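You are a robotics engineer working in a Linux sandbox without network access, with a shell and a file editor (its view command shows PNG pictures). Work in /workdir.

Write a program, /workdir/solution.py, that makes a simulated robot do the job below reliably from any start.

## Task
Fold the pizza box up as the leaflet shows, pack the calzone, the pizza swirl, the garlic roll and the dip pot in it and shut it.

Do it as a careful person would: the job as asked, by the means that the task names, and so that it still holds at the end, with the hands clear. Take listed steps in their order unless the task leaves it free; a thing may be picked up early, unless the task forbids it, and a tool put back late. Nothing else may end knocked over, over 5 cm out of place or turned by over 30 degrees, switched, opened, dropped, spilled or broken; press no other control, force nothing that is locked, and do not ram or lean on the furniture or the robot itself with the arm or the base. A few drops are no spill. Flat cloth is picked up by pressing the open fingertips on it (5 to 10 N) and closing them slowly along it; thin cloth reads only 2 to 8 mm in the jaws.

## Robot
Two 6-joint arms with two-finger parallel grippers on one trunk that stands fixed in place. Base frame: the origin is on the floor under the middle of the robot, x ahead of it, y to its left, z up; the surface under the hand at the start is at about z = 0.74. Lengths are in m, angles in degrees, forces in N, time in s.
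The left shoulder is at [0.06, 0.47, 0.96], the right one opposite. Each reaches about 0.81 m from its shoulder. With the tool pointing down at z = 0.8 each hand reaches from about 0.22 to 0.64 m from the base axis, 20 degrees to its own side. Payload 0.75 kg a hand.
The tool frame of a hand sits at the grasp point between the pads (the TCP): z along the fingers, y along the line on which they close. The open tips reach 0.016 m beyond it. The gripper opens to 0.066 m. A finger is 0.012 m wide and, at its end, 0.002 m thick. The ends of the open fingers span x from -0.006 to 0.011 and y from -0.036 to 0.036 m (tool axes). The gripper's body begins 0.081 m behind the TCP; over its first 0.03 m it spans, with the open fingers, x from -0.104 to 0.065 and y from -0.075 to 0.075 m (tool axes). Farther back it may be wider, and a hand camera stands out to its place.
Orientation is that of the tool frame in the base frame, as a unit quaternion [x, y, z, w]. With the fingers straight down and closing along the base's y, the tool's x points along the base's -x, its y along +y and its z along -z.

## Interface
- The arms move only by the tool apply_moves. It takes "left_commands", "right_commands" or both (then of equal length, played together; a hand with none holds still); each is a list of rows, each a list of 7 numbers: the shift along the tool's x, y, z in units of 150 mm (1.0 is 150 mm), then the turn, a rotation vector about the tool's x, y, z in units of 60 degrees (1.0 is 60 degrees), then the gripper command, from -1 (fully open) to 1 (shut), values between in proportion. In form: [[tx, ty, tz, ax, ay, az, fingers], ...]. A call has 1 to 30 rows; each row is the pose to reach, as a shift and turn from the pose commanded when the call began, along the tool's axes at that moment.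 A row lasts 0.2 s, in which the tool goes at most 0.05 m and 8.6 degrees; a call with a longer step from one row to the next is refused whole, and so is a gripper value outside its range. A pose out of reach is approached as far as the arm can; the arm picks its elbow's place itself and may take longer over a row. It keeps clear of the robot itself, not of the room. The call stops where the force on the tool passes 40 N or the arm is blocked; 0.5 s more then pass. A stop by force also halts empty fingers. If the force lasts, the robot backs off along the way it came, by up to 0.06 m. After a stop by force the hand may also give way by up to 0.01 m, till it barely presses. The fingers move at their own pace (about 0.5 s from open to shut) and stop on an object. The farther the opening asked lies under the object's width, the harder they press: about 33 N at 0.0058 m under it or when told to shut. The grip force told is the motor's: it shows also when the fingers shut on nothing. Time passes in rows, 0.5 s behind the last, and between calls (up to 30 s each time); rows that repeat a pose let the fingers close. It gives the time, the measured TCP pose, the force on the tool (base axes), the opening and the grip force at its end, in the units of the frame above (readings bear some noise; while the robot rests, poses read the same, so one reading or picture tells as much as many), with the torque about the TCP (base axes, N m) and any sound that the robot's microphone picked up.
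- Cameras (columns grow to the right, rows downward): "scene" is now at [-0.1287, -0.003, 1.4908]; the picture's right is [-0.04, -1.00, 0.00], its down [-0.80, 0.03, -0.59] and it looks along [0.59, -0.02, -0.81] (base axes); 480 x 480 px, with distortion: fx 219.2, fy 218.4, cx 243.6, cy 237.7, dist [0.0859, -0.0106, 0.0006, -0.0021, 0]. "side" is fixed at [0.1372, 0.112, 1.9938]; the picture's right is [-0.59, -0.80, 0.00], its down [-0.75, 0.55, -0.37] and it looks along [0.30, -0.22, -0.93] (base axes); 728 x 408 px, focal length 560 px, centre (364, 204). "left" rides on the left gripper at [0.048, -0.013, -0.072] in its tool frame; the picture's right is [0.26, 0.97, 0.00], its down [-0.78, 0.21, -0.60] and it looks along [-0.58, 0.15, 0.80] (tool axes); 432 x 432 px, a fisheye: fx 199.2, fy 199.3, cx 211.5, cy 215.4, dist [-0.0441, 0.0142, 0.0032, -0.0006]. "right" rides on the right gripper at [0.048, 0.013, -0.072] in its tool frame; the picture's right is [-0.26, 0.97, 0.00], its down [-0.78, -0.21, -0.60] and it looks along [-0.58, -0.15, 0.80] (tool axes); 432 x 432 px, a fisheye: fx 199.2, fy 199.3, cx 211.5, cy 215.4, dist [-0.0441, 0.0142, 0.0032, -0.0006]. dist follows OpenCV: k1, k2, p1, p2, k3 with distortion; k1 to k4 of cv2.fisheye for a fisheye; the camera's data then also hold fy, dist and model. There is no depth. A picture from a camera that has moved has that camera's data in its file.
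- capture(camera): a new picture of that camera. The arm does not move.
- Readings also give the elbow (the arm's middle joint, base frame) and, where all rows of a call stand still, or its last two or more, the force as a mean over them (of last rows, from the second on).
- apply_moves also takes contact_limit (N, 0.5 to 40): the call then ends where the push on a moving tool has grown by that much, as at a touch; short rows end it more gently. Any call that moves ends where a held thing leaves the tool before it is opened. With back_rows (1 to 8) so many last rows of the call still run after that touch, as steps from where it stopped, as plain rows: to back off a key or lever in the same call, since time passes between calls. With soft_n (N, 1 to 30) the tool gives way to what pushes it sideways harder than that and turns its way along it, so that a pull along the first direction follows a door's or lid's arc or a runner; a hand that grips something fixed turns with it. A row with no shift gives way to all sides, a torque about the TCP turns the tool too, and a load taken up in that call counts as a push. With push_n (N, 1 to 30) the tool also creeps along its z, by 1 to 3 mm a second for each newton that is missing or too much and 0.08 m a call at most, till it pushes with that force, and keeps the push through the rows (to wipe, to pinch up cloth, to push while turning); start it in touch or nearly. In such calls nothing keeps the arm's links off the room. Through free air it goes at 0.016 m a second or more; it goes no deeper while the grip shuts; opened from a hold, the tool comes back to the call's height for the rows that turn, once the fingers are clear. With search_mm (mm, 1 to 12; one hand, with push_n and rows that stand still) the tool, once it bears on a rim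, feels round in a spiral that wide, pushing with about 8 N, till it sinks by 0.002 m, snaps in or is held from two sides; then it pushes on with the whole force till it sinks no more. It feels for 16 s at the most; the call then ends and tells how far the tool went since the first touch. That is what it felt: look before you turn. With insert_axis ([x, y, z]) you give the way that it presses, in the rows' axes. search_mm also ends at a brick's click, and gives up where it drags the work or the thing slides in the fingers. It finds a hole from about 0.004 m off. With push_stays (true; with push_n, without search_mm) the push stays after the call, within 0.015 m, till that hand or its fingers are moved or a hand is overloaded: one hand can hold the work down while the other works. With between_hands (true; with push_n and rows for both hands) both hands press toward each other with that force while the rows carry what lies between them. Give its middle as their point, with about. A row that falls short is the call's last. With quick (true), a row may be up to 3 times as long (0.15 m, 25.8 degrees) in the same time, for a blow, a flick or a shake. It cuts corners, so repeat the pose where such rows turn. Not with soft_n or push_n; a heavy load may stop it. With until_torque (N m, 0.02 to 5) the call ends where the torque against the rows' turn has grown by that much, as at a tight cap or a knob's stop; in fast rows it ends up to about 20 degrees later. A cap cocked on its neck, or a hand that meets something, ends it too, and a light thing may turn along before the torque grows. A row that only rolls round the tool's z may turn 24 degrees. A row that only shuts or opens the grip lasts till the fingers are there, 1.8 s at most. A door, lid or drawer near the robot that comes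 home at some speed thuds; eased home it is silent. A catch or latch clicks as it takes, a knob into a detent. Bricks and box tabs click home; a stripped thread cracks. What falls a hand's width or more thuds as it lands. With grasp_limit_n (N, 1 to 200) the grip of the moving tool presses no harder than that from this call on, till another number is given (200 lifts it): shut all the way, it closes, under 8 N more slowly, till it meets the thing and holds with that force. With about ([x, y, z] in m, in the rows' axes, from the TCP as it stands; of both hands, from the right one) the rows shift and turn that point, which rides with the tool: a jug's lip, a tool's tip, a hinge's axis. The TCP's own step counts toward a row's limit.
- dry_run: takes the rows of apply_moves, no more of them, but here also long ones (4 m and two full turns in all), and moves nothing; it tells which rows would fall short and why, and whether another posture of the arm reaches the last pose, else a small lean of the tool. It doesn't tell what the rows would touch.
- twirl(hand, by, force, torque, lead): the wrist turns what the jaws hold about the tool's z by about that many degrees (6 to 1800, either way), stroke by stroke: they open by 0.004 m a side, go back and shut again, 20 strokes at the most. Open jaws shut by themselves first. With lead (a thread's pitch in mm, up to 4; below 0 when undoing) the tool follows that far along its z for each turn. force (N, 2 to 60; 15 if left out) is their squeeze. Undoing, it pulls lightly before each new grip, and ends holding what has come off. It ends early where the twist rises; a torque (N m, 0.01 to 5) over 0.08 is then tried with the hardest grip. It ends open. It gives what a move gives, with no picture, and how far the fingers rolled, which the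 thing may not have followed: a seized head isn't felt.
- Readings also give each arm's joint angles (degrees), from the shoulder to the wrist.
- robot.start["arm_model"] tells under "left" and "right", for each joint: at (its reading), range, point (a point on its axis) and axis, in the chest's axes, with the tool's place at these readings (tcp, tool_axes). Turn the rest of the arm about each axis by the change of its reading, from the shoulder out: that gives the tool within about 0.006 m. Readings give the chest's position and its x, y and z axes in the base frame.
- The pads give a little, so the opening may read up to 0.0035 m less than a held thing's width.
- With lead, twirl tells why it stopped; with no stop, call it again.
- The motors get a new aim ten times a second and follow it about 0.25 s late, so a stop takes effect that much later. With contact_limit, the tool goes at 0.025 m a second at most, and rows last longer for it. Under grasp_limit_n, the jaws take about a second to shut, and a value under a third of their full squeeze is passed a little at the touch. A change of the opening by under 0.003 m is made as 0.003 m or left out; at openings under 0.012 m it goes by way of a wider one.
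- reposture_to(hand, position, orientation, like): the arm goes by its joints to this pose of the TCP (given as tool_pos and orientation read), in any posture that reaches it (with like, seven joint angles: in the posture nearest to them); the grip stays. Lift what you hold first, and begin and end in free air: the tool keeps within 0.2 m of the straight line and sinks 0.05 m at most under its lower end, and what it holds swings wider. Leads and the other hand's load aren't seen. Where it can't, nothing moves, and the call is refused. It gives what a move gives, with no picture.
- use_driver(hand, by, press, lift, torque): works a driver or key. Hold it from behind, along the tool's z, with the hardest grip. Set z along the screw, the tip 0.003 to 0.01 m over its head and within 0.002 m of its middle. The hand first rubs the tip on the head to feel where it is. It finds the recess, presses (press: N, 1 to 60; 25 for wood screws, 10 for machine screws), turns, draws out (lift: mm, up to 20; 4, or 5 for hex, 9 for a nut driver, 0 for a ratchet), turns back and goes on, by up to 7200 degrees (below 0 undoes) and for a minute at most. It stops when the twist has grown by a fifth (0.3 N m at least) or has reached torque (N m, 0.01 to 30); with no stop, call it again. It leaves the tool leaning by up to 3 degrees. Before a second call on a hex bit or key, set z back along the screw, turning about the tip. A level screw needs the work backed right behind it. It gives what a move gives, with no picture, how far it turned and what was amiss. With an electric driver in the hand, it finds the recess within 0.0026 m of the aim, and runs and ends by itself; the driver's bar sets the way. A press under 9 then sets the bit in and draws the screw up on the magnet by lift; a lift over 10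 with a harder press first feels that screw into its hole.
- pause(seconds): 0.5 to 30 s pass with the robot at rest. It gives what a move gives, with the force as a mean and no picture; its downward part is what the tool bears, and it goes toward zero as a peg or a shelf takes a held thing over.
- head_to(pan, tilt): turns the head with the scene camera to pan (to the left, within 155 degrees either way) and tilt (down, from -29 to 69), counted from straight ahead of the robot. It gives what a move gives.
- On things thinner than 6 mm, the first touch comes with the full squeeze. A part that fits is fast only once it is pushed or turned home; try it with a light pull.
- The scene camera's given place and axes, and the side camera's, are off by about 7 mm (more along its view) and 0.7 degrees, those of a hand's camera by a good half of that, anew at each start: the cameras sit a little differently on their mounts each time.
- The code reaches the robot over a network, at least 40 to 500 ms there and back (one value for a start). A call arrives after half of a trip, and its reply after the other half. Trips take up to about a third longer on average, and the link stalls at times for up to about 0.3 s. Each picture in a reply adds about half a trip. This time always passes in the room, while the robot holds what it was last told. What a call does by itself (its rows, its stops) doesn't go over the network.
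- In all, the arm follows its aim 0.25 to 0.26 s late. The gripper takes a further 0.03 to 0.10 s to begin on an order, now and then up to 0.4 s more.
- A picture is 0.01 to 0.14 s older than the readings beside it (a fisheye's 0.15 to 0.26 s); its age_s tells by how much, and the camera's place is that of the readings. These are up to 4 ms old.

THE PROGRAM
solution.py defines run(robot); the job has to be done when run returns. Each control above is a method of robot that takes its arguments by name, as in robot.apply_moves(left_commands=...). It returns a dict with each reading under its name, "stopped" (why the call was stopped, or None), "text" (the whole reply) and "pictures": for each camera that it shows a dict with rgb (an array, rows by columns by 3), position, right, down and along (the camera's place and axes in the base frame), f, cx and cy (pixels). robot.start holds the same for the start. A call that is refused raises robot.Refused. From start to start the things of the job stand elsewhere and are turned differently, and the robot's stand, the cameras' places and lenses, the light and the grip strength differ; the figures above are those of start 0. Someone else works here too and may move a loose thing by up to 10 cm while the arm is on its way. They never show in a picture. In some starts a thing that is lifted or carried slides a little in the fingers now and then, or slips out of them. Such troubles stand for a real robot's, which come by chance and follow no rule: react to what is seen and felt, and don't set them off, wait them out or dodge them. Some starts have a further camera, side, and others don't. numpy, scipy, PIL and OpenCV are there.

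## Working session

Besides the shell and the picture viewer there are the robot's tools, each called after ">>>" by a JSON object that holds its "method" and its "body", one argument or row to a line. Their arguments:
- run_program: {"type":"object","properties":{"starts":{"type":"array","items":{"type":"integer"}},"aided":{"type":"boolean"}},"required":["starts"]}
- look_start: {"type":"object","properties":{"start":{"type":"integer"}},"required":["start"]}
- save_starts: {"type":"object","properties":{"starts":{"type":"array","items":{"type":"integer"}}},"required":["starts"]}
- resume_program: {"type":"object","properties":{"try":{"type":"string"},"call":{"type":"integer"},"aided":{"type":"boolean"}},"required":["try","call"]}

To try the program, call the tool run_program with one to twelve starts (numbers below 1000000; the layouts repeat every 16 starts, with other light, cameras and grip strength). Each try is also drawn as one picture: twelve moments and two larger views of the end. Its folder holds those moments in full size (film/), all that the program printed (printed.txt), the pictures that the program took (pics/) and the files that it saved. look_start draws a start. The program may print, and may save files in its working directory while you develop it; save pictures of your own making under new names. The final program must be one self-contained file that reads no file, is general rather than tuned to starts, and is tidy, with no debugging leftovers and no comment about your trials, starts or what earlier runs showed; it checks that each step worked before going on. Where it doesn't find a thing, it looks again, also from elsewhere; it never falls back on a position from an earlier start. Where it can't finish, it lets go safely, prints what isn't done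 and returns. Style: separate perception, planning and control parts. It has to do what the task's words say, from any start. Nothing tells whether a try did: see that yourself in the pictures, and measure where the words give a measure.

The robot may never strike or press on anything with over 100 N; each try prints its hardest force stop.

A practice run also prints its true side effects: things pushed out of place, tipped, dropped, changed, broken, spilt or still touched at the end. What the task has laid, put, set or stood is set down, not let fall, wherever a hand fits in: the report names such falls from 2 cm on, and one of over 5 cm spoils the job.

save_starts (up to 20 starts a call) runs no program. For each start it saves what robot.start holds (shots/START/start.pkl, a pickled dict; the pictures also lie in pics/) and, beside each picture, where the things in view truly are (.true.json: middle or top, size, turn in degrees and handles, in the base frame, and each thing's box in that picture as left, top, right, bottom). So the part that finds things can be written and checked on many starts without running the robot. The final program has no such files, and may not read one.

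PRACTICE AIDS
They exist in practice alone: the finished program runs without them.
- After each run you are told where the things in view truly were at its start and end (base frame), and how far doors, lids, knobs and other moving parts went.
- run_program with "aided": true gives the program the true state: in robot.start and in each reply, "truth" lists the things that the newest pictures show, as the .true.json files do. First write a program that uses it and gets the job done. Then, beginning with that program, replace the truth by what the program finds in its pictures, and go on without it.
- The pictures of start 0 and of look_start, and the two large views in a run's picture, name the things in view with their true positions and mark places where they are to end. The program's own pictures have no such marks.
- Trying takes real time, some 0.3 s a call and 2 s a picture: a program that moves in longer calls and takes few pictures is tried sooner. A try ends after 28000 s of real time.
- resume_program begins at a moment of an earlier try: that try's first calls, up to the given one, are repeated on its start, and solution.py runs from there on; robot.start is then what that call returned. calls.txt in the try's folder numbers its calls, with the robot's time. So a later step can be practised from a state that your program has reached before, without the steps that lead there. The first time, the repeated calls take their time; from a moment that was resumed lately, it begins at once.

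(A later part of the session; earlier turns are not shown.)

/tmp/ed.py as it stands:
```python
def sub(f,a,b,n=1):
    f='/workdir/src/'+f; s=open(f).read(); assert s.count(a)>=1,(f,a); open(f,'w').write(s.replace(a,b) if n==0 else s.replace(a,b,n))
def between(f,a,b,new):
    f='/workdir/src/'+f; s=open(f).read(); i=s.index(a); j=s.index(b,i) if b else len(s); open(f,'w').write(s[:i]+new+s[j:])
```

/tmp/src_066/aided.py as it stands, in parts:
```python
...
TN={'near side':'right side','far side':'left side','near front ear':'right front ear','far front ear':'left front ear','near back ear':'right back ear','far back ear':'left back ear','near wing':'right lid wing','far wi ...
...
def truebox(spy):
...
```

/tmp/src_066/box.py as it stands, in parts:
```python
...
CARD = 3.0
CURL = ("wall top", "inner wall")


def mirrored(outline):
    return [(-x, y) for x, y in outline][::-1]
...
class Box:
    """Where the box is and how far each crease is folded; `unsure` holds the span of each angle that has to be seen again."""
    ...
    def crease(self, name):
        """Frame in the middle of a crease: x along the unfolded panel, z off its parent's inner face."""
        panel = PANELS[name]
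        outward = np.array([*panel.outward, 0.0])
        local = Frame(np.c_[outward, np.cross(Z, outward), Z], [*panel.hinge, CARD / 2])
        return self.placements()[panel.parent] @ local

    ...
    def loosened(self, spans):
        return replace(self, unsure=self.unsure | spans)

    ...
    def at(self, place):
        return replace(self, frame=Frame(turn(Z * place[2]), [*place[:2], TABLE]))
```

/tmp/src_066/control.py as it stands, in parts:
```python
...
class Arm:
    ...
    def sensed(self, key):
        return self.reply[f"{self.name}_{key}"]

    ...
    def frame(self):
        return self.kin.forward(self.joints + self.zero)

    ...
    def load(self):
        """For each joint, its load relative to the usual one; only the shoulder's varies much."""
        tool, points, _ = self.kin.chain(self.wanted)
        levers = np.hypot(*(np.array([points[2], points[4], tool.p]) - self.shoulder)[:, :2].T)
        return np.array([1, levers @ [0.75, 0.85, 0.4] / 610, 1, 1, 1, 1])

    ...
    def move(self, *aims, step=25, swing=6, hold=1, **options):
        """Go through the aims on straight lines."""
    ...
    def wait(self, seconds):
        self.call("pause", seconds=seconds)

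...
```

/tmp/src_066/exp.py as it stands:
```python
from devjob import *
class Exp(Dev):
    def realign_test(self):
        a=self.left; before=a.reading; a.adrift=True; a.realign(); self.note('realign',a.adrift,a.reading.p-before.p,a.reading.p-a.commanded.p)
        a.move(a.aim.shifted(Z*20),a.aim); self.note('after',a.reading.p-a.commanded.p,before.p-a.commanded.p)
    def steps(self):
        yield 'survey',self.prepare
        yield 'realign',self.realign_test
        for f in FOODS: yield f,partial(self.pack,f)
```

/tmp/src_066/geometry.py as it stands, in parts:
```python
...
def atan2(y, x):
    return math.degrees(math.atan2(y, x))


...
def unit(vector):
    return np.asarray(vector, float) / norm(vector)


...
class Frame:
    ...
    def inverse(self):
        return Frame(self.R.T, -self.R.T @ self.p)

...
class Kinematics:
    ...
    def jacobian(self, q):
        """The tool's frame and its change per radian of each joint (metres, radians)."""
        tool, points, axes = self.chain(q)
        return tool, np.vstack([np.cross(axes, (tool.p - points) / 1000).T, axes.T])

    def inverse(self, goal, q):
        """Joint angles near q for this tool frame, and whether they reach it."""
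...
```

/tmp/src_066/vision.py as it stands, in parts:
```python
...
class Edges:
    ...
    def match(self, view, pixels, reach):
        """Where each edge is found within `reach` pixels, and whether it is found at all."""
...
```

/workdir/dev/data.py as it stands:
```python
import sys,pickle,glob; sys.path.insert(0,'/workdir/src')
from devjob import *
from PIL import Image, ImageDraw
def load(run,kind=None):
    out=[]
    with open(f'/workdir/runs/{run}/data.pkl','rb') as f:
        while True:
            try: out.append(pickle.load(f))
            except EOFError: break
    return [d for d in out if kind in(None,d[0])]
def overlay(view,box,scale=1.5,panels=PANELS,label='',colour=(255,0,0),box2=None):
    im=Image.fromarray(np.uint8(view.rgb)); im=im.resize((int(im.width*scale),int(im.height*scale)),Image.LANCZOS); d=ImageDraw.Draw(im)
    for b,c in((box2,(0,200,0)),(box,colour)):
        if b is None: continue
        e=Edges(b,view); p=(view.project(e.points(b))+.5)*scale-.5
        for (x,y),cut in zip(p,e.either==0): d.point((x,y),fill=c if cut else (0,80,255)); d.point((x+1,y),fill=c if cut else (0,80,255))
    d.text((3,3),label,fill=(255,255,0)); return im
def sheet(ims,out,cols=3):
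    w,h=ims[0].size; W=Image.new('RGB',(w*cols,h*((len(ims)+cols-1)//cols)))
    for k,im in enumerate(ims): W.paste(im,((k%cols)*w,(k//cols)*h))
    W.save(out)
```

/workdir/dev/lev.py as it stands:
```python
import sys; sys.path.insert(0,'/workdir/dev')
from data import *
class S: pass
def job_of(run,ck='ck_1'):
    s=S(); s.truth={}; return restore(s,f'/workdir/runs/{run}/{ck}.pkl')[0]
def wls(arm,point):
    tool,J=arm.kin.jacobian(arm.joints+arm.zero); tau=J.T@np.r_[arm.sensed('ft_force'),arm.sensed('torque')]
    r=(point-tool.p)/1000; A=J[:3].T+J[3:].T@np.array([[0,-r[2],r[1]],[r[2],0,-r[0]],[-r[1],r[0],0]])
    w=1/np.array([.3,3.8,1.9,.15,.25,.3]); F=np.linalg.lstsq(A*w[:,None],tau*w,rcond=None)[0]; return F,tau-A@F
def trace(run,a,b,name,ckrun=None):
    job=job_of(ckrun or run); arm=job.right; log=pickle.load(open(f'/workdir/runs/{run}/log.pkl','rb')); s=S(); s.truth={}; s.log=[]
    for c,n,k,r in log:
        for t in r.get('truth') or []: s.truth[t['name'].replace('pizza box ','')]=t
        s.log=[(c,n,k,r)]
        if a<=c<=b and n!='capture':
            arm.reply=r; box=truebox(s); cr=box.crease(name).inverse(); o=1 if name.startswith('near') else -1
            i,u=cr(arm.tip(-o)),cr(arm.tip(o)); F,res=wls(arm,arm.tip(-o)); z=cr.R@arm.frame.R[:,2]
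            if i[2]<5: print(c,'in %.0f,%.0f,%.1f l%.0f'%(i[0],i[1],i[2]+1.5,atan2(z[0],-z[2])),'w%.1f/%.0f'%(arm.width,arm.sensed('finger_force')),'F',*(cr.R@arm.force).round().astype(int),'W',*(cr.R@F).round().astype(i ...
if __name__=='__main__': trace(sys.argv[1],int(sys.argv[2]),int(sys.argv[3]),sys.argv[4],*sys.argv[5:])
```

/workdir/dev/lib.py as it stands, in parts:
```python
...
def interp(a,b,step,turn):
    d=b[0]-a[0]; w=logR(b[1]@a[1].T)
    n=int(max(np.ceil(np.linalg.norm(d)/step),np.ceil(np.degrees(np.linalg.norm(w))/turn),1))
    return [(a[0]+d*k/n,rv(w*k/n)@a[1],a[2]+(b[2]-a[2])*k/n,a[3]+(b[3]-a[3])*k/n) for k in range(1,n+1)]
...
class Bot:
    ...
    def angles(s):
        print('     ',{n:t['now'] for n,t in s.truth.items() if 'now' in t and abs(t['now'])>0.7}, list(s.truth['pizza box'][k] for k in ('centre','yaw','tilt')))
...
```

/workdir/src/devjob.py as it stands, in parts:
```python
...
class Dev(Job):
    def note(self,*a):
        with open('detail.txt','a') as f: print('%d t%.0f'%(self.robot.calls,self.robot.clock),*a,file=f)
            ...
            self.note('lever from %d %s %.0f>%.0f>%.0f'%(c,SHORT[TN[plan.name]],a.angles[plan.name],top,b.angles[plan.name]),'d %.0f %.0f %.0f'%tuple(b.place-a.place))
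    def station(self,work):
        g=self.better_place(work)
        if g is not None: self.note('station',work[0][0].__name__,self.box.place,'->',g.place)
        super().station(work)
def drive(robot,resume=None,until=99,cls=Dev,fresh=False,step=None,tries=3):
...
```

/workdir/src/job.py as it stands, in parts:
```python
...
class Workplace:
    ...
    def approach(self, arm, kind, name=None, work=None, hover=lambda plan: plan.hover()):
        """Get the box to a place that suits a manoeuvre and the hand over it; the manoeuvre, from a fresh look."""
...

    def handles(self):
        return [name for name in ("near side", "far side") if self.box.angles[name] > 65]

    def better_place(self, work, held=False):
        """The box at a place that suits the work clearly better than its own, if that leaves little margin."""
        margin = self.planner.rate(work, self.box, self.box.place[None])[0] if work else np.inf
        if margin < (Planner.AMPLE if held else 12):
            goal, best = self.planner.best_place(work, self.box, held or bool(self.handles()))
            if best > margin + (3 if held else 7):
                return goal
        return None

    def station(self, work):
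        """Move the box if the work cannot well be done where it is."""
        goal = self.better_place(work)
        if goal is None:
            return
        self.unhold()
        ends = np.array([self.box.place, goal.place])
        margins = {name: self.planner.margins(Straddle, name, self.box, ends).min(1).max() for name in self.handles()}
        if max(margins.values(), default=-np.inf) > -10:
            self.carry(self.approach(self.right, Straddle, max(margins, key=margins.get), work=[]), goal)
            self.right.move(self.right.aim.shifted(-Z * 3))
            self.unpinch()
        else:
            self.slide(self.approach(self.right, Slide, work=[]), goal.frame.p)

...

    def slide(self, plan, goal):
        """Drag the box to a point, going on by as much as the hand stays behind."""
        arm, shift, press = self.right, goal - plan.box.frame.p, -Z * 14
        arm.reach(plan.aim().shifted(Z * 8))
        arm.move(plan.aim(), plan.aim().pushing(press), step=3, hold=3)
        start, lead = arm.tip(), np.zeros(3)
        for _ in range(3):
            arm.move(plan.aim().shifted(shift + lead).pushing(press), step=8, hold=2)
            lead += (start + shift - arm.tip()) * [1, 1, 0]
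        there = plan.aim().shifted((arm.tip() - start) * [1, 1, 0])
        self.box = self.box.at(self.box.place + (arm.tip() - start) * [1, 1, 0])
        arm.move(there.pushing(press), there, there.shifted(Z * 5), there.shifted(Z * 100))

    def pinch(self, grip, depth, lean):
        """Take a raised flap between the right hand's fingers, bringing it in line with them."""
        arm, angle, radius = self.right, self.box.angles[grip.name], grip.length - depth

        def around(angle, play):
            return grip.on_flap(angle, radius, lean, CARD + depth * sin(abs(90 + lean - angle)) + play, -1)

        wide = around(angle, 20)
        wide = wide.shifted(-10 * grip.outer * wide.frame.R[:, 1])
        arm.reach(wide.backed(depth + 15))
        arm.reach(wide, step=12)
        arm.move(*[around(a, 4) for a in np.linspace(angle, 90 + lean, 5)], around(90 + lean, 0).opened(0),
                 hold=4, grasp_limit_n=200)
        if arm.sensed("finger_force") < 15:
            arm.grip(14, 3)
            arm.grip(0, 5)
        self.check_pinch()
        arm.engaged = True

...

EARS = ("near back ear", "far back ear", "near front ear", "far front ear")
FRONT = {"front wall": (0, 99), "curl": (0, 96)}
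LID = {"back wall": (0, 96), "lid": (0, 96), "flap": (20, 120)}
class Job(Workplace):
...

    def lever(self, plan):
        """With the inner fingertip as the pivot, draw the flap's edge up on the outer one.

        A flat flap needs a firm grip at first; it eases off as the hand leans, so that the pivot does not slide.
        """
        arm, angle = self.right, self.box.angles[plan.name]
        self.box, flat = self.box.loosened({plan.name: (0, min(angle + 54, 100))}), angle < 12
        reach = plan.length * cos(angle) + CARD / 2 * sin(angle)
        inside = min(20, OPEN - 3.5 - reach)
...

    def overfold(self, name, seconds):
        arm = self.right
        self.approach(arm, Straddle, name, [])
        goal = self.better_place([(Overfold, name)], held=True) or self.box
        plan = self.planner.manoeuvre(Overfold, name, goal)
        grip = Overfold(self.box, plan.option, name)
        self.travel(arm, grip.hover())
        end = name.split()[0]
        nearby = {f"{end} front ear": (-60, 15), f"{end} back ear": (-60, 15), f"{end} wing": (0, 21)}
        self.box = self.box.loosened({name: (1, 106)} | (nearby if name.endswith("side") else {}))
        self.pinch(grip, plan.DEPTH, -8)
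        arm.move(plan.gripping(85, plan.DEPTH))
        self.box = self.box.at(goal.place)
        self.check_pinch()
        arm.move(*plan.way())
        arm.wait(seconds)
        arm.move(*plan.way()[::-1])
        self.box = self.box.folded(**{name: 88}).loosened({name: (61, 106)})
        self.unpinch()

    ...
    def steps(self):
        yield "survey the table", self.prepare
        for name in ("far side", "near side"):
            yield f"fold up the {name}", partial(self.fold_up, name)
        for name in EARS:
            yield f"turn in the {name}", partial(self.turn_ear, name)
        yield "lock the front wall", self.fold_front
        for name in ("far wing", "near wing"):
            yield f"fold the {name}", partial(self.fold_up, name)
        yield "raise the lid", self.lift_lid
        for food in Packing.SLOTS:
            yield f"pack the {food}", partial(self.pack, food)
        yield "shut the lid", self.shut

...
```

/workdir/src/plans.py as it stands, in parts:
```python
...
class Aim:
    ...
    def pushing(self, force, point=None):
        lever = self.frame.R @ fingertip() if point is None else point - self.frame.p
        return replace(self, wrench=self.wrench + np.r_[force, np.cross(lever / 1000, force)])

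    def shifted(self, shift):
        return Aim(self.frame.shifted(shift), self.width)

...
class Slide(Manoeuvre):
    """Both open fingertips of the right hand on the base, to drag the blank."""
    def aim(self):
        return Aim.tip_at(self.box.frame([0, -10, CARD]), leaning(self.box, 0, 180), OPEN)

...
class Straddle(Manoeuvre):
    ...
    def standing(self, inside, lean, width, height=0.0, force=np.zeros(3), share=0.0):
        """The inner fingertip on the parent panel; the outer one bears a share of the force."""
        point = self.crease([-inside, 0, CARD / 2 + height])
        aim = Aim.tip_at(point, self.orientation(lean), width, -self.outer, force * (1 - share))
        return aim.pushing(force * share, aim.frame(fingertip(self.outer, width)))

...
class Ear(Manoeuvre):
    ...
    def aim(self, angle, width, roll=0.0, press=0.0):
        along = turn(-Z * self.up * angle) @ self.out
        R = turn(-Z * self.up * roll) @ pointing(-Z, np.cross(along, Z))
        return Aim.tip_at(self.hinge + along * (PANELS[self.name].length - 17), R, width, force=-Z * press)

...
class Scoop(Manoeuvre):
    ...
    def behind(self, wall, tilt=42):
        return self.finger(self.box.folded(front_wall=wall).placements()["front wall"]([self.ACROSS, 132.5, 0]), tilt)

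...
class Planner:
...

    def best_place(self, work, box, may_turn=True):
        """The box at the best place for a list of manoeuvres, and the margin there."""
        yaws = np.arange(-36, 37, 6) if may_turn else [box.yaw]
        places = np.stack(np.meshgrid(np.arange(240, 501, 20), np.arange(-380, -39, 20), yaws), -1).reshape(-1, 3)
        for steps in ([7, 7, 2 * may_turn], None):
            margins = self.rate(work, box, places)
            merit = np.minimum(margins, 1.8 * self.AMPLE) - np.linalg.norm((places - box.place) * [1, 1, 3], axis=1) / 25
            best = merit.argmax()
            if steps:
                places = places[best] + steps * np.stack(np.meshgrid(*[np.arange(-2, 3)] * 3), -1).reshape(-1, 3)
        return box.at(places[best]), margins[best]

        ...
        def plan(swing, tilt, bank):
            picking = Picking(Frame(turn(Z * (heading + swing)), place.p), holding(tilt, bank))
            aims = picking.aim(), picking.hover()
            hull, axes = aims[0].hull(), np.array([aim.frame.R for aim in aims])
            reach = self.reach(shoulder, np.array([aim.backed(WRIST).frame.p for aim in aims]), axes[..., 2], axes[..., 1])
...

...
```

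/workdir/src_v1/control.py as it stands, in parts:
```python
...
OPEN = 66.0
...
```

```bash
cd /workdir; cat > dev/lev2.py <<'EOF'
import sys,re; sys.path.insert(0,'/workdir/dev')
from lev import *
NAMES={'fS':'far side','nS':'near side','fW':'far wing','nW':'near wing','FL':'flap'}
def strokes(run):
    for l in open(f'/workdir/runs/{run}/detail.txt'):
        m=re.match(r'(\d+) t\d+ lever from (\d+) (\w+) (\S+) d (.*)',l)
        if m: yield int(m[2]),int(m[1]),NAMES[m[3]],m[4],m[5]
def table(run,ck=None):
    job=job_of(ck or run); arm=job.right; log=pickle.load(open(f'/workdir/runs/{run}/log.pkl','rb')); s=S(); s.truth={}; s.log=[]
    ST=list(strokes(run)); out={st:[] for st in ST}; prev=None
    for c,n,k,r in log:
        for t in r.get('truth') or []: s.truth[t['name'].replace('pizza box ','')]=t
        s.log=[(c,n,k,r)]
        for st in ST:
            if st[0]<c<=st[1] and n!='capture':
                name=st[2]; arm.reply=r; box=truebox(s); cr=box.crease(name); o=1 if name.startswith('near') else -1
                tip=arm.tip(-o); rad=unit((arm.frame(-WRIST*Z)-arm.shoulder)*[1,1,0]); B=np.c_[rad,np.cross(Z,rad),Z]; z=cr.R.T@arm.frame.R[:,2]; q=arm.joints
                tool,J=arm.kin.jacobian(q+arm.zero); tau=J.T@np.r_[arm.sensed('ft_force'),arm.sensed('torque')]
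                row=dict(c=c,i=cr.inverse()(tip),lean=atan2(z[0],-z[2]),w=arm.width,g=arm.sensed('finger_force'),F=B.T@arm.force,a=box.angles[name],tip=tip,q=q,tau=tau,dirn=atan2(*(B.T@cr.R[:,0])[1::-1]),B=B,o=cr.inverse()(arm.tip(o)))
                row['slide']=B.T@(tip-prev['tip']) if prev else np.zeros(3); row['dq']=q-prev['q'] if prev else 0*q; prev=row
                if row['i'][2]<4: out[st].append(row)
    return out
def show(st,rows):
    print(st,'dir %.0f'%rows[0]['dirn'] if rows else '')
    for r in rows: print('  %d in %.0f,%.1f l%.0f w%.1f/%.0f'%(r['c'],r['i'][0],r['i'][2]+1.5,r['lean'],r['w'],r['g']),'F %3.0f %3.0f %3.0f'%tuple(r['F']),'slide %3.0f %3.0f'%tuple(r['slide'][:2]),'dq %4.1f %4.1f'%tuple(r['dq'][1:3]),'a%.0f'%r['a'])
if __name__=='__main__':
    T=table(sys.argv[1],os.environ.get('CK'))
    for i,(st,rows) in enumerate(T.items()):
        if str(i) in sys.argv[2:]: show(st,rows)
EOF
python dev/lev2.py 071_start0 1 4 5 14; python dev/lev2.py 071_start14 1 30; python dev/lev2.py 071_start13 1
```

```text
(162, 183, 'far side', '2>42>20', '-2 2 -1') dir -21
  169 in -16,1.4 l-3 w64.8/0 F -14   1  22 slide  -1  -1 dq  1.0 -0.4 a2
  170 in -16,1.3 l-3 w62.8/10 F  -2   1  27 slide   2  -1 dq -0.0  0.0 a2
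  171 in -16,1.4 l0 w62.5/10 F   8   0  15 slide   0   0 dq -2.6  4.9 a6
  172 in -16,1.5 l2 w62.2/12 F  11  -6  22 slide   0   0 dq -1.9  3.7 a8
  173 in -15,1.5 l5 w62.0/15 F  13  -4  22 slide  -0   0 dq -1.9  3.7 a11
  174 in -15,1.6 l8 w61.7/15 F  14  -6  23 slide  -0   0 dq -2.1  4.2 a15
  175 in -16,1.6 l10 w61.5/14 F  16  -5  24 slide  -0   0 dq -1.8  3.6 a19
  176 in -16,1.8 l13 w61.0/13 F  11  -5  23 slide  -0   0 dq -1.9  3.9 a23
  177 in -15,1.9 l17 w60.5/10 F  14  -5  23 slide  -1   0 dq -1.9  4.2 a27
  178 in -16,2.0 l21 w60.0/9 F  13  -6  24 slide  -0   0 dq -1.8  4.3 a32
  179 in -15,2.1 l24 w59.2/6 F   9  -4  24 slide   0  -0 dq -1.5  3.9 a37
  180 in -15,2.4 l29 w58.3/6 F   1  -3  22 slide  -0   0 dq -1.3  4.2 a42
  181 in -15,2.4 l29 w58.3/6 F  -0  -3  21 slide  -0   0 dq -0.0  0.0 a42
  182 in -16,4.0 l30 w66.0/0 F   4  -0  -7 slide  -2   0 dq -0.3 -0.1 a20
(289, 302, 'near side', '0>7>0', '7 0 3') dir 128
  295 in -13,2.4 l-2 w65.3/0 F   3  -1  19 slide  -0  -1 dq  0.9 -0.1 a0
  296 in -14,2.2 l-2 w61.0/10 F  -0  -1  27 slide  -1   1 dq -0.0  0.0 a0
  297 in -13,2.1 l1 w60.5/9 F  -3  -2  25 slide  -0   0 dq  0.5 -1.6 a4
  298 in -14,1.8 l2 w60.5/12 F  -7   9  26 slide   1  -3 dq  0.8 -1.7 a6
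  299 in -12,1.4 l3 w60.0/15 F  -7   9  24 slide   1  -4 dq  0.7 -1.4 a7
  300 in -11,2.6 l5 w59.5/0 F   2  -0   1 slide   1  -3 dq  0.5 -1.5 a0
  301 in -9,4.5 l8 w65.8/0 F  -1  -0  -5 slide  -2   6 dq -0.3 -0.2 a0
(311, 331, 'near side', '0>36>16', '9 0 3') dir 132
  317 in -12,1.9 l-2 w65.5/0 F   1  -1  22 slide  -2  -0 dq  0.9  0.3 a0
  318 in -13,1.7 l-2 w60.2/10 F   1  -1  29 slide  -1   1 dq  0.0 -0.1 a0
  319 in -12,2.0 l1 w60.0/9 F  -5  -2  25 slide  -0  -0 dq  0.5 -1.6 a4
  320 in -13,1.8 l2 w59.7/12 F  -6   9  24 slide   1  -3 dq  0.7 -1.4 a5
  321 in -13,1.9 l3 w59.7/16 F  -9   9  24 slide   1  -3 dq  0.7 -1.7 a7
  322 in -13,1.7 l6 w59.5/16 F  -9   9  24 slide   1  -1 dq  1.1 -2.3 a11
  323 in -13,1.8 l9 w59.2/14 F -11   9  25 slide   1  -1 dq  1.0 -2.1 a14
  324 in -12,2.0 l11 w59.0/14 F  -8   8  25 slide   0  -0 dq  1.1 -2.1 a17
  325 in -12,2.0 l15 w58.5/12 F -12   9  27 slide   1  -1 dq  1.8 -3.4 a22
  326 in -13,2.2 l19 w58.3/9 F  -9   8  25 slide  -0  -0 dq  1.7 -3.0 a26
  327 in -13,2.2 l22 w57.8/7 F  -8   7  25 slide   0  -0 dq  2.0 -3.3 a31
  328 in -13,2.3 l26 w57.3/6 F  -8   6  21 slide   0  -0 dq  2.3 -3.7 a36
  329 in -12,2.4 l26 w57.0/5 F  -4   7  21 slide  -0  -0 dq  0.1 -0.1 a36
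  330 in -9,5.3 l29 w66.0/0 F   4  -0  -6 slide   1   5 dq -0.1  0.0 a16
(864, 885, 'near wing', '38>122>71', '0 1 1') dir 171
  871 in -19,1.9 l-1 w57.3/0 F  -3  -0  15 slide   0  -1 dq  1.4 -0.3 a38
  872 in -18,1.7 l-1 w49.3/6 F   2  -1  18 slide  -2   1 dq  0.1 -0.2 a39
  873 in -18,1.9 l1 w48.3/8 F  -1  -0  20 slide  -0  -0 dq  0.6 -1.7 a42
  874 in -18,1.7 l2 w42.8/6 F  -4   2  20 slide  -0  -0 dq  0.8 -1.7 a54
  875 in -18,1.7 l3 w34.3/3 F  -8   0  24 slide   0   0 dq  1.0 -2.1 a69
  876 in -18,1.8 l5 w22.5/8 F  -8   3  19 slide   0  -0 dq  1.4 -2.8 a88
  877 in -18,1.7 l8 w21.0/8 F -15  -0  28 slide   0   0 dq  1.2 -2.2 a96
  878 in -18,1.9 l10 w20.8/7 F -12   2  22 slide  -0  -0 dq  1.4 -2.5 a100
  879 in -18,2.0 l14 w20.3/6 F -12   1  24 slide   0  -0 dq  2.1 -3.5 a104
  880 in -18,2.0 l18 w19.2/7 F -11   3  25 slide   0  -0 dq  2.3 -3.6 a110
  881 in -18,2.1 l22 w18.7/5 F  -9   0  23 slide  -0  -0 dq  2.3 -3.5 a114
  882 in -18,2.2 l26 w17.3/6 F  -9   0  22 slide   0   0 dq  2.7 -4.0 a121
  883 in -19,2.2 l26 w17.0/5 F  -8   1  22 slide   0  -0 dq  0.0 -0.1 a122
  884 in -2,5.0 l30 w40.0/0 F   7  -1  -5 slide -13   2 dq -1.6  2.6 a71
(93, 108, 'far side', '0>5>-0', '-31 50 -1') dir -68
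  100 in -9,0.9 l-2 w65.9/1 F  -4   2  22 slide  -2  -1 dq  0.8 -0.4 a0
  101 in -10,0.7 l-1 w60.8/10 F  -8   2  28 slide   0  -0 dq  0.2 -0.4 a0
  102 in -9,1.1 l2 w60.8/9 F   7   2  16 slide   1  -0 dq -1.2  2.0 a5
  103 in -8,1.6 l0 w49.3/0 F   9  -7  12 slide   6  20 dq -0.5  1.0 a0
  104 in -9,1.6 l-0 w43.2/9 F   1  -9  23 slide   4  19 dq -0.9  1.9 a-0
  105 in -8,2.1 l-0 w41.8/4 F  14 -10  22 slide  -0  13 dq -0.9  1.9 a-0
  106 in -9,2.2 l0 w40.7/0 F   8 -11  25 slide   4  18 dq -1.0  2.1 a-0
(841, 858, 'far side', '0>17>3', '-2 1 -2') dir -135
  848 in -5,1.2 l-2 w65.9/0 F   0   0  22 slide  -2  -1 dq  0.9  0.1 a0
  849 in -5,1.4 l-2 w59.4/10 F  -2   1  24 slide  -0  -0 dq  0.0 -0.0 a0
  850 in -5,1.3 l1 w59.4/10 F  -4   3  21 slide  -0  -0 dq  0.9 -2.2 a4
  851 in -5,1.5 l2 w58.3/13 F  -9 -10  26 slide   0   3 dq  0.9 -1.9 a5
  852 in -5,1.6 l4 w58.3/16 F  -9  -8  25 slide   0   1 dq  1.0 -2.2 a8
  853 in -4,1.5 l7 w58.0/15 F -10  -8  24 slide   0   0 dq  1.3 -2.7 a11
  854 in -5,1.5 l9 w58.0/15 F -10  -8  24 slide   1   1 dq  1.5 -3.0 a14
  855 in -5,1.7 l12 w57.6/13 F -11  -9  25 slide   0   0 dq  1.5 -3.0 a17
  856 in -5,1.9 l15 w40.3/0 F   3  -4  19 slide  -3   2 dq  2.5 -4.4 a3
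  857 in 2,5.0 l19 w51.8/0 F  13   1  -5 slide  -4 -12 dq -0.6  0.7 a3
(97, 114, 'far side', '0>14>0', '-3 6 -2') dir -44
  104 in -16,1.6 l-3 w65.6/0 F   1   1  22 slide  -1  -1 dq  0.7  0.2 a0
  105 in -17,1.5 l-3 w63.6/10 F  -4   0  26 slide   1  -1 dq -0.0  0.1 a0
  106 in -17,1.8 l1 w63.6/10 F   6   1  15 slide   0   0 dq -1.4  2.4 a5
  107 in -17,1.7 l2 w63.2/13 F   9 -11  21 slide  -1   2 dq -1.0  2.0 a6
  108 in -16,1.9 l4 w63.2/16 F   9  -7  23 slide  -0   0 dq -1.2  2.2 a9
  109 in -17,1.8 l6 w62.9/15 F   8 -10  24 slide  -1   2 dq -1.1  2.2 a11
  110 in -17,2.0 l9 w62.6/14 F   9 -11  24 slide   0  -0 dq -1.0  2.0 a14
  111 in -17,1.9 l11 w41.5/0 F   4  -5  25 slide   0   0 dq -0.8  2.3 a0
  112 in -16,2.2 l14 w40.5/0 F   4  -9  32 slide   0  -0 dq -0.8  1.8 a0
```

```bash
cd /workdir; cat > /tmp/e1.py <<'EOF'
exec(open('/tmp/ed.py').read())
between('job.py',"    def lever(self, plan):","    def overfold(",'''    def astride(self, plan, inside, width, press):
        """Feel the card with the inner fingertip and the table with the outer one; the lean at which both touch."""
        arm, heights = self.right, []
        for lean, rise, share in ((0, -1, 0), (-6, 3, 1)):
            arm.move(plan.standing(inside, lean, width, rise, -Z * press, share), step=3, hold=2)
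            heights.append(arm.tip((2 * share - 1) * plan.outer)[2])
        return atan2(heights[1] - heights[0], width)

    def lever(self, plan):
        """With the inner fingertip as the pivot, draw the flap's edge up on the outer one.

        A flat flap needs a firm grip at first; it eases off as the hand leans, so that the pivot does not slide.
        """
        arm, angle = self.right, self.box.angles[plan.name]
        self.box, flat = self.box.loosened({plan.name: (0, min(angle + 54, 100))}), angle < 12
        reach = plan.length * cos(angle) + CARD / 2 * sin(angle)
        inside = min(20, OPEN - 3.5 - reach)
        width, floor = min(reach + inside + 5, OPEN), reach - 8 if angle < 24 else 14
        lean, grip, press, share = (0, 16, 24, 0.3) if flat else (-1.5, 9, 21, 0)
        arm.reach(plan.standing(inside, lean, width, 12 + plan.length * sin(angle)))
        arm.reach(plan.standing(inside, lean, width, 6), step=10)
        arm.move(plan.standing(inside, lean, width), step=3, hold=0)
        lean = self.astride(plan, inside, width, press) if flat else lean
        arm.move(plan.standing(inside, lean, width, -1, -Z * press, share), step=3, hold=3)
        force = -Z * press * np.clip((press + 4) / max(arm.force[2], 1), 0.9, 1.6)
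        arm.move(replace(plan.standing(inside, lean, width, -1, force, share), width=floor), hold=5, grasp_limit_n=min(grip, 12))
        inside, width = min(inside, -plan.crease.inverse()(arm.tip(-plan.outer))[0]), arm.width
        outward, radial = plan.crease.R[:, 0], unit((plan.crease.p - arm.shoulder) * [1, 1, 0])
        bearing = Z + 0.15 * outward + 0.3 * (outward @ radial) * radial
        with suppress(Failure):
            for lean in plan.LEANS:
                arm.move(replace(plan.standing(inside, lean, width, -1, force), width=floor), swing=1.5 if flat else 2.5,
                         hold=0, grasp_limit_n=min(grip, float(np.interp(lean, [0, 4, 10, 24, 30], [12, 16, 16, 8, 7]))))
                force += np.clip([0.6, 0.6, 1.2] * (arm.force - bearing * min(press, 36 - 0.6 * lean)), -10, 10)
                inside, width = inside - (width - arm.width) / 2, arm.width
                if width < floor + 1:
                    break
            else:
                arm.wait(3)
        inside, width = inside + 4, min(OPEN, max(width + 12, 40))
        with suppress(Failure):
            arm.move(plan.standing(inside - 4, lean, arm.width, 0.5), plan.standing(inside, lean, width, 2), hold=2)
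        arm.move(plan.standing(inside, lean, width, 10), plan.standing(inside, lean / 2, width, 22 + plan.length), hold=0)

''')
sub('devjob.py',"    def station(self,work):","""    def astride(self,*a):
        r=super().astride(*a); self.note('astride %.1f'%r); return r
    def station(self,work):""")
EOF
python /tmp/e1.py; cat src/exp.py; grep -n "station\|look\|FAIL" runs/071_start10/detail.txt | sed -n 18,45p | cut -c1-200
```

```text
from devjob import *
class Exp(Dev):
    FLAPS=('far side','near side','far wing')
    def inspect(self,name):
        t=truebox(self.robot); self.box=replace(self.box,unsure={},angles=t.angles).at(self.box.place+t.place-getattr(self,'t0',t.place)); self.t0=t.place
    def look(self,views):
        super().look(views); self.t0=truebox(self.robot).place
    def lever(self,plan):
        a=truebox(self.robot); c=self.robot.calls; t0=self.robot.clock
        super().lever(plan); b=truebox(self.robot)
        top=max(t.get('now',0) for cc,n,k,r in self.robot.log if cc>c for t in r.get('truth') or [] if t['name'].endswith(TN[plan.name]))
        print('%d-%d %s %.0f>%.0f>%.0f'%(c,self.robot.calls,SHORT[TN[plan.name]],a.angles[plan.name],top,b.angles[plan.name]),'%.0f %.0f %.0f'%tuple(b.place-a.place),'%.0fs'%(self.robot.clock-t0))
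    def steps(self):
        yield 'survey',self.prepare
        for f in self.FLAPS: yield f,partial(self.prise,f)
28:241 t424 station Lever [ 379.5 -348.3  -10.1] -> [ 380. -347.    6.]
29:244 t427 look 1 at [ 382.  -344.    -9.4] moved [2.5 4.3 0.7] err [-2.3 -4.3 -0.6] 
30:255 t442 look 1 at [ 382.  -344.    -9.5] moved [1.8 4.  0.6] err [-2.1 -4.  -0.6] 
31:255 t442 station Lever [ 379.9 -348.   -10.1] -> [ 380. -347.    6.]
32:258 t445 look 1 at [ 382.  -344.    -9.5] moved [2.1 4.  0.6] err [-2.1 -4.4 -0.6] 
33:269 t459 look 1 at [ 382.  -344.    -9.1] moved [2.2 4.2 0.9] err [-1.8 -3.7 -1. ] 
34:269 t459 station Lever [ 380.2 -347.7  -10.1] -> [ 380. -347.    6.]
35:272 t462 look 1 at [ 382.  -344.    -9.1] moved [1.8 3.7 1. ] err [-1.8 -3.7 -0.9] 
36:283 t476 look 1 at [ 382.  -344.    -9.1] moved [1.8 3.7 0.9] err [-1.6 -3.6 -1. ] 
37:283 t476 station Lever [ 380.4 -347.6  -10.1] -> [ 380. -347.    6.]
38:286 t479 look 1 at [ 382.  -344.    -9.1] moved [1.6 3.6 1. ] err [-1.7 -3.8 -0.9] 
39:297 t494 look 1 at [ 382.  -344.    -9.1] moved [1.7 3.7 0.9] err [-1.8 -3.5 -0.9] 
40:297 t494 FAIL fold up the near side the box does not stay where it is needed ['fold_up', 'prise', 'approach'] fS=88 fFE=-10 fBE=-14 box 382 -344 741 yaw -9 tilt 0
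41:300 t501 station Lever [ 380.2 -347.5  -10. ] -> [ 380. -347.    6.]
42:303 t506 look 1 at [ 382.  -344.    -9.1] moved [1.8 3.5 0.9] err [-1.8 -4.  -0.9] 
43:314 t520 look 1 at [ 382.  -344.    -9.1] moved [2.1 3.5 0.9] err [-1.9 -3.5 -0.9] 
44:314 t520 station Lever [ 380.1 -347.5  -10. ] -> [ 380. -347.    6.]
45:317 t523 look 1 at [ 382.  -344.    -9.1] moved [1.9 3.5 0.9] err [-1.7 -3.9 -0.9] 
46:328 t537 look 1 at [ 382.  -344.    -9.1] moved [1.7 3.8 0.9] err [-1.8 -3.9 -0.9] 
47:328 t537 station Lever [ 380.2 -347.9  -10. ] -> [ 380. -347.    6.]
48:331 t540 look 1 at [ 382.  -344.    -9.1] moved [1.8 3.9 0.9] err [-1.4 -4.  -0.9] 
49:342 t555 look 1 at [ 382.  -344.    -9.1] moved [1.6 3.8 0.9] err [-1.5 -3.6 -0.9] 
50:342 t555 station Lever [ 380.5 -347.6  -10. ] -> [ 380. -347.    6.]
51:345 t558 look 1 at [ 382.  -344.    -9.1] moved [1.5 3.6 0.9] err [-1.6 -4.  -0.8] 
52:355 t571 look 1 at [ 383.  -343.    -9.2] moved [2.7 4.6 0.8] err [-2.2 -4.7 -0.8] 
53:355 t571 station Lever [ 380.8 -347.7  -10. ] -> [ 380. -347.    6.]
54:358 t574 look 1 at [ 383.  -343.    -9.2] moved [2.2 4.7 0.8] err [-2.  -5.  -0.8] 
55:369 t588 look 1 at [ 382.  -343.    -9.1] moved [1.6 4.9 0.8] err [-1.8 -4.5 -0.9] 
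```

```bash
cd /workdir; cat > /tmp/e1.py <<'EOF'
exec(open('/tmp/ed.py').read())
between('job.py',"    def slide(self, plan, goal):","    def pinch(",'''    def slide(self, plan, goal):
        """Drag the box to a place, going on by as much as the hand stays behind."""
        arm, press = self.right, -Z * 14
        arm.reach(plan.aim().shifted(Z * 8))
        arm.move(plan.aim(), plan.aim().pushing(press), step=3, hold=3)
        hold, place = arm.frame.inverse() @ plan.box.frame, goal.place
        for _ in range(3):
            arm.move(Slide(goal.at(place), 0).aim().pushing(press), step=8, swing=3, hold=2)
            self.box = self.box.at(Box(arm.frame @ hold).place)
            place = place + goal.place - self.box.place
        there = Slide(self.box, 0).aim()
        arm.move(there.pushing(press), there, there.shifted(Z * 5), there.shifted(Z * 100))

''')
sub('job.py',"self.slide(self.approach(self.right, Slide, work=[]), goal.frame.p)","self.slide(self.approach(self.right, Slide, work=[]), goal)")
sub('job.py',"self.planner.best_place(work, self.box, held or bool(self.handles()))","self.planner.best_place(work, self.box)")
sub('job.py','''    def handles(self):
        return [name for name in ("near side", "far side") if self.box.angles[name] > 65]

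''','')
sub('job.py',"""        ends = np.array([self.box.place, goal.place])
        margins = {name: self.planner.margins(Straddle, name, self.box, ends).min(1).max() for name in self.handles()}
""","""        ends, handles = np.array([self.box.place, goal.place]), [name for name in SIDES if self.box.angles[name] > 65]
        margins = {name: self.planner.margins(Straddle, name, self.box, ends).min(1).max() for name in handles}
""")
sub('job.py','''for name in ("far side", "near side"):
            yield''','''for name in SIDES:
            yield''')
sub('job.py','''EARS = ("near back ear", "far back ear", "near front ear", "far front ear")\n''','')
sub('box.py','''CURL = ("wall top", "inner wall")\n''','''CURL = ("wall top", "inner wall")
SIDES = ("far side", "near side")
EARS = ("near back ear", "far back ear", "near front ear", "far front ear")
''')
sub('plans.py',"def best_place(self, work, box, may_turn=True):","def best_place(self, work, box):")
sub('plans.py',"""        yaws = np.arange(-36, 37, 6) if may_turn else [box.yaw]
        places = np.stack(np.meshgrid(np.arange(240, 501, 20), np.arange(-380, -39, 20), yaws), -1).reshape(-1, 3)
        for steps in ([7, 7, 2 * may_turn], None):""","""        places = np.stack(np.meshgrid(range(240, 501, 20), range(-380, -39, 20), range(-36, 37, 6)), -1).reshape(-1, 3)
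        for steps in ([7, 7, 2], None):""")
EOF
python /tmp/e1.py; cat > src/exp.py <<'EOF'
from devjob import *
class Exp(Dev):
    FLAPS=('far side','near side','far wing','flap')
    def inspect(self,name):
        t=truebox(self.robot); self.box=replace(self.box,unsure={},angles=t.angles).at(self.box.place+t.place-getattr(self,'t0',t.place)); self.t0=t.place
    def look(self,views):
        super().look(views); self.t0=truebox(self.robot).place
    def astride(self,*a):
        self.l=super().astride(*a); return self.l
    def lever(self,plan):
        a=truebox(self.robot); c=self.robot.calls; t0=self.robot.clock; self.l=0
        super().lever(plan); b=truebox(self.robot)
        top=max(t.get('now',0) for cc,n,k,r in self.robot.log if cc>c for t in r.get('truth') or [] if t['name'].endswith(TN[plan.name]))
        print('%s l%.1f %.0f>%.0f>%.0f'%(SHORT[TN[plan.name]],self.l,a.angles[plan.name],top,b.angles[plan.name]),'%.0f %.0f %.0f'%tuple(b.place-a.place),end=' | ')
    def once(self,name):
        for _ in range(2):
            self.inspect(name)
            if self.box.angles[name]<10: self.lever(self.approach(self.right,Lever,name))
        self.inspect(name)
    def steps(self):
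        yield 'survey',self.prepare
        for f in self.FLAPS: yield f,partial(self.once,f)
EOF
python /tmp/mock.py 2>&1 | tail -20
cat > solution.py <<'EOF'
import sys; sys.path.insert(0,'/workdir/src')
from exp import *
def run(robot): drive(robot,cls=Exp,tries=1)
EOF
```

```text
0 calls 747 sim 1689 looks 94 moves Le Ea Ea Le Li Pa Cl  cpu 15
1 calls 723 sim 1624 looks 93 moves Le Ea Le Le Li Pa  cpu 10
2 calls 740 sim 1652 looks 93 moves Ea Ea Le Le Li Pa  cpu 12
3 calls 745 sim 1662 looks 94 moves Le Ea Ea Ha Le Li Pa  cpu 14
4 calls 762 sim 1686 looks 95 moves Le Ea Ea Ha Le Le Li Pa  cpu 11
5 calls 719 sim 1619 looks 92 moves Ea Le Le Li Pa  cpu 11
6 calls 737 sim 1643 looks 93 moves Ea Ea Ha Le Li Pa  cpu 13
7 calls 715 sim 1609 looks 92 moves Ea Le Le Li Pa  cpu 11
8 calls 747 sim 1678 looks 94 moves Le Ea Ea Ha Le Li Pa  cpu 14
9 calls 728 sim 1637 looks 93 moves Ea Ea Le Le Li Pa  cpu 10
10 calls 778 sim 1737 looks 97 moves Le Le Ea Ea Ha Le Le Li Pa Cl  cpu 18
11 calls 735 sim 1657 looks 94 moves Le Le Ea Ea Ha Le Pa  cpu 10
12 calls 721 sim 1608 looks 92 moves Ea Ea Ha Le Pa  cpu 13
13 calls 755 sim 1687 looks 95 moves Le Ea Ea Ha Le Le Li Pa  cpu 15
14 calls 771 sim 1700 looks 95 moves Ea Ea Ha Se Le Le Li Pa  cpu 11
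15 calls 769 sim 1711 looks 96 moves Le Ea Ea Ha Ha Le Le Li Pa  cpu 17
```

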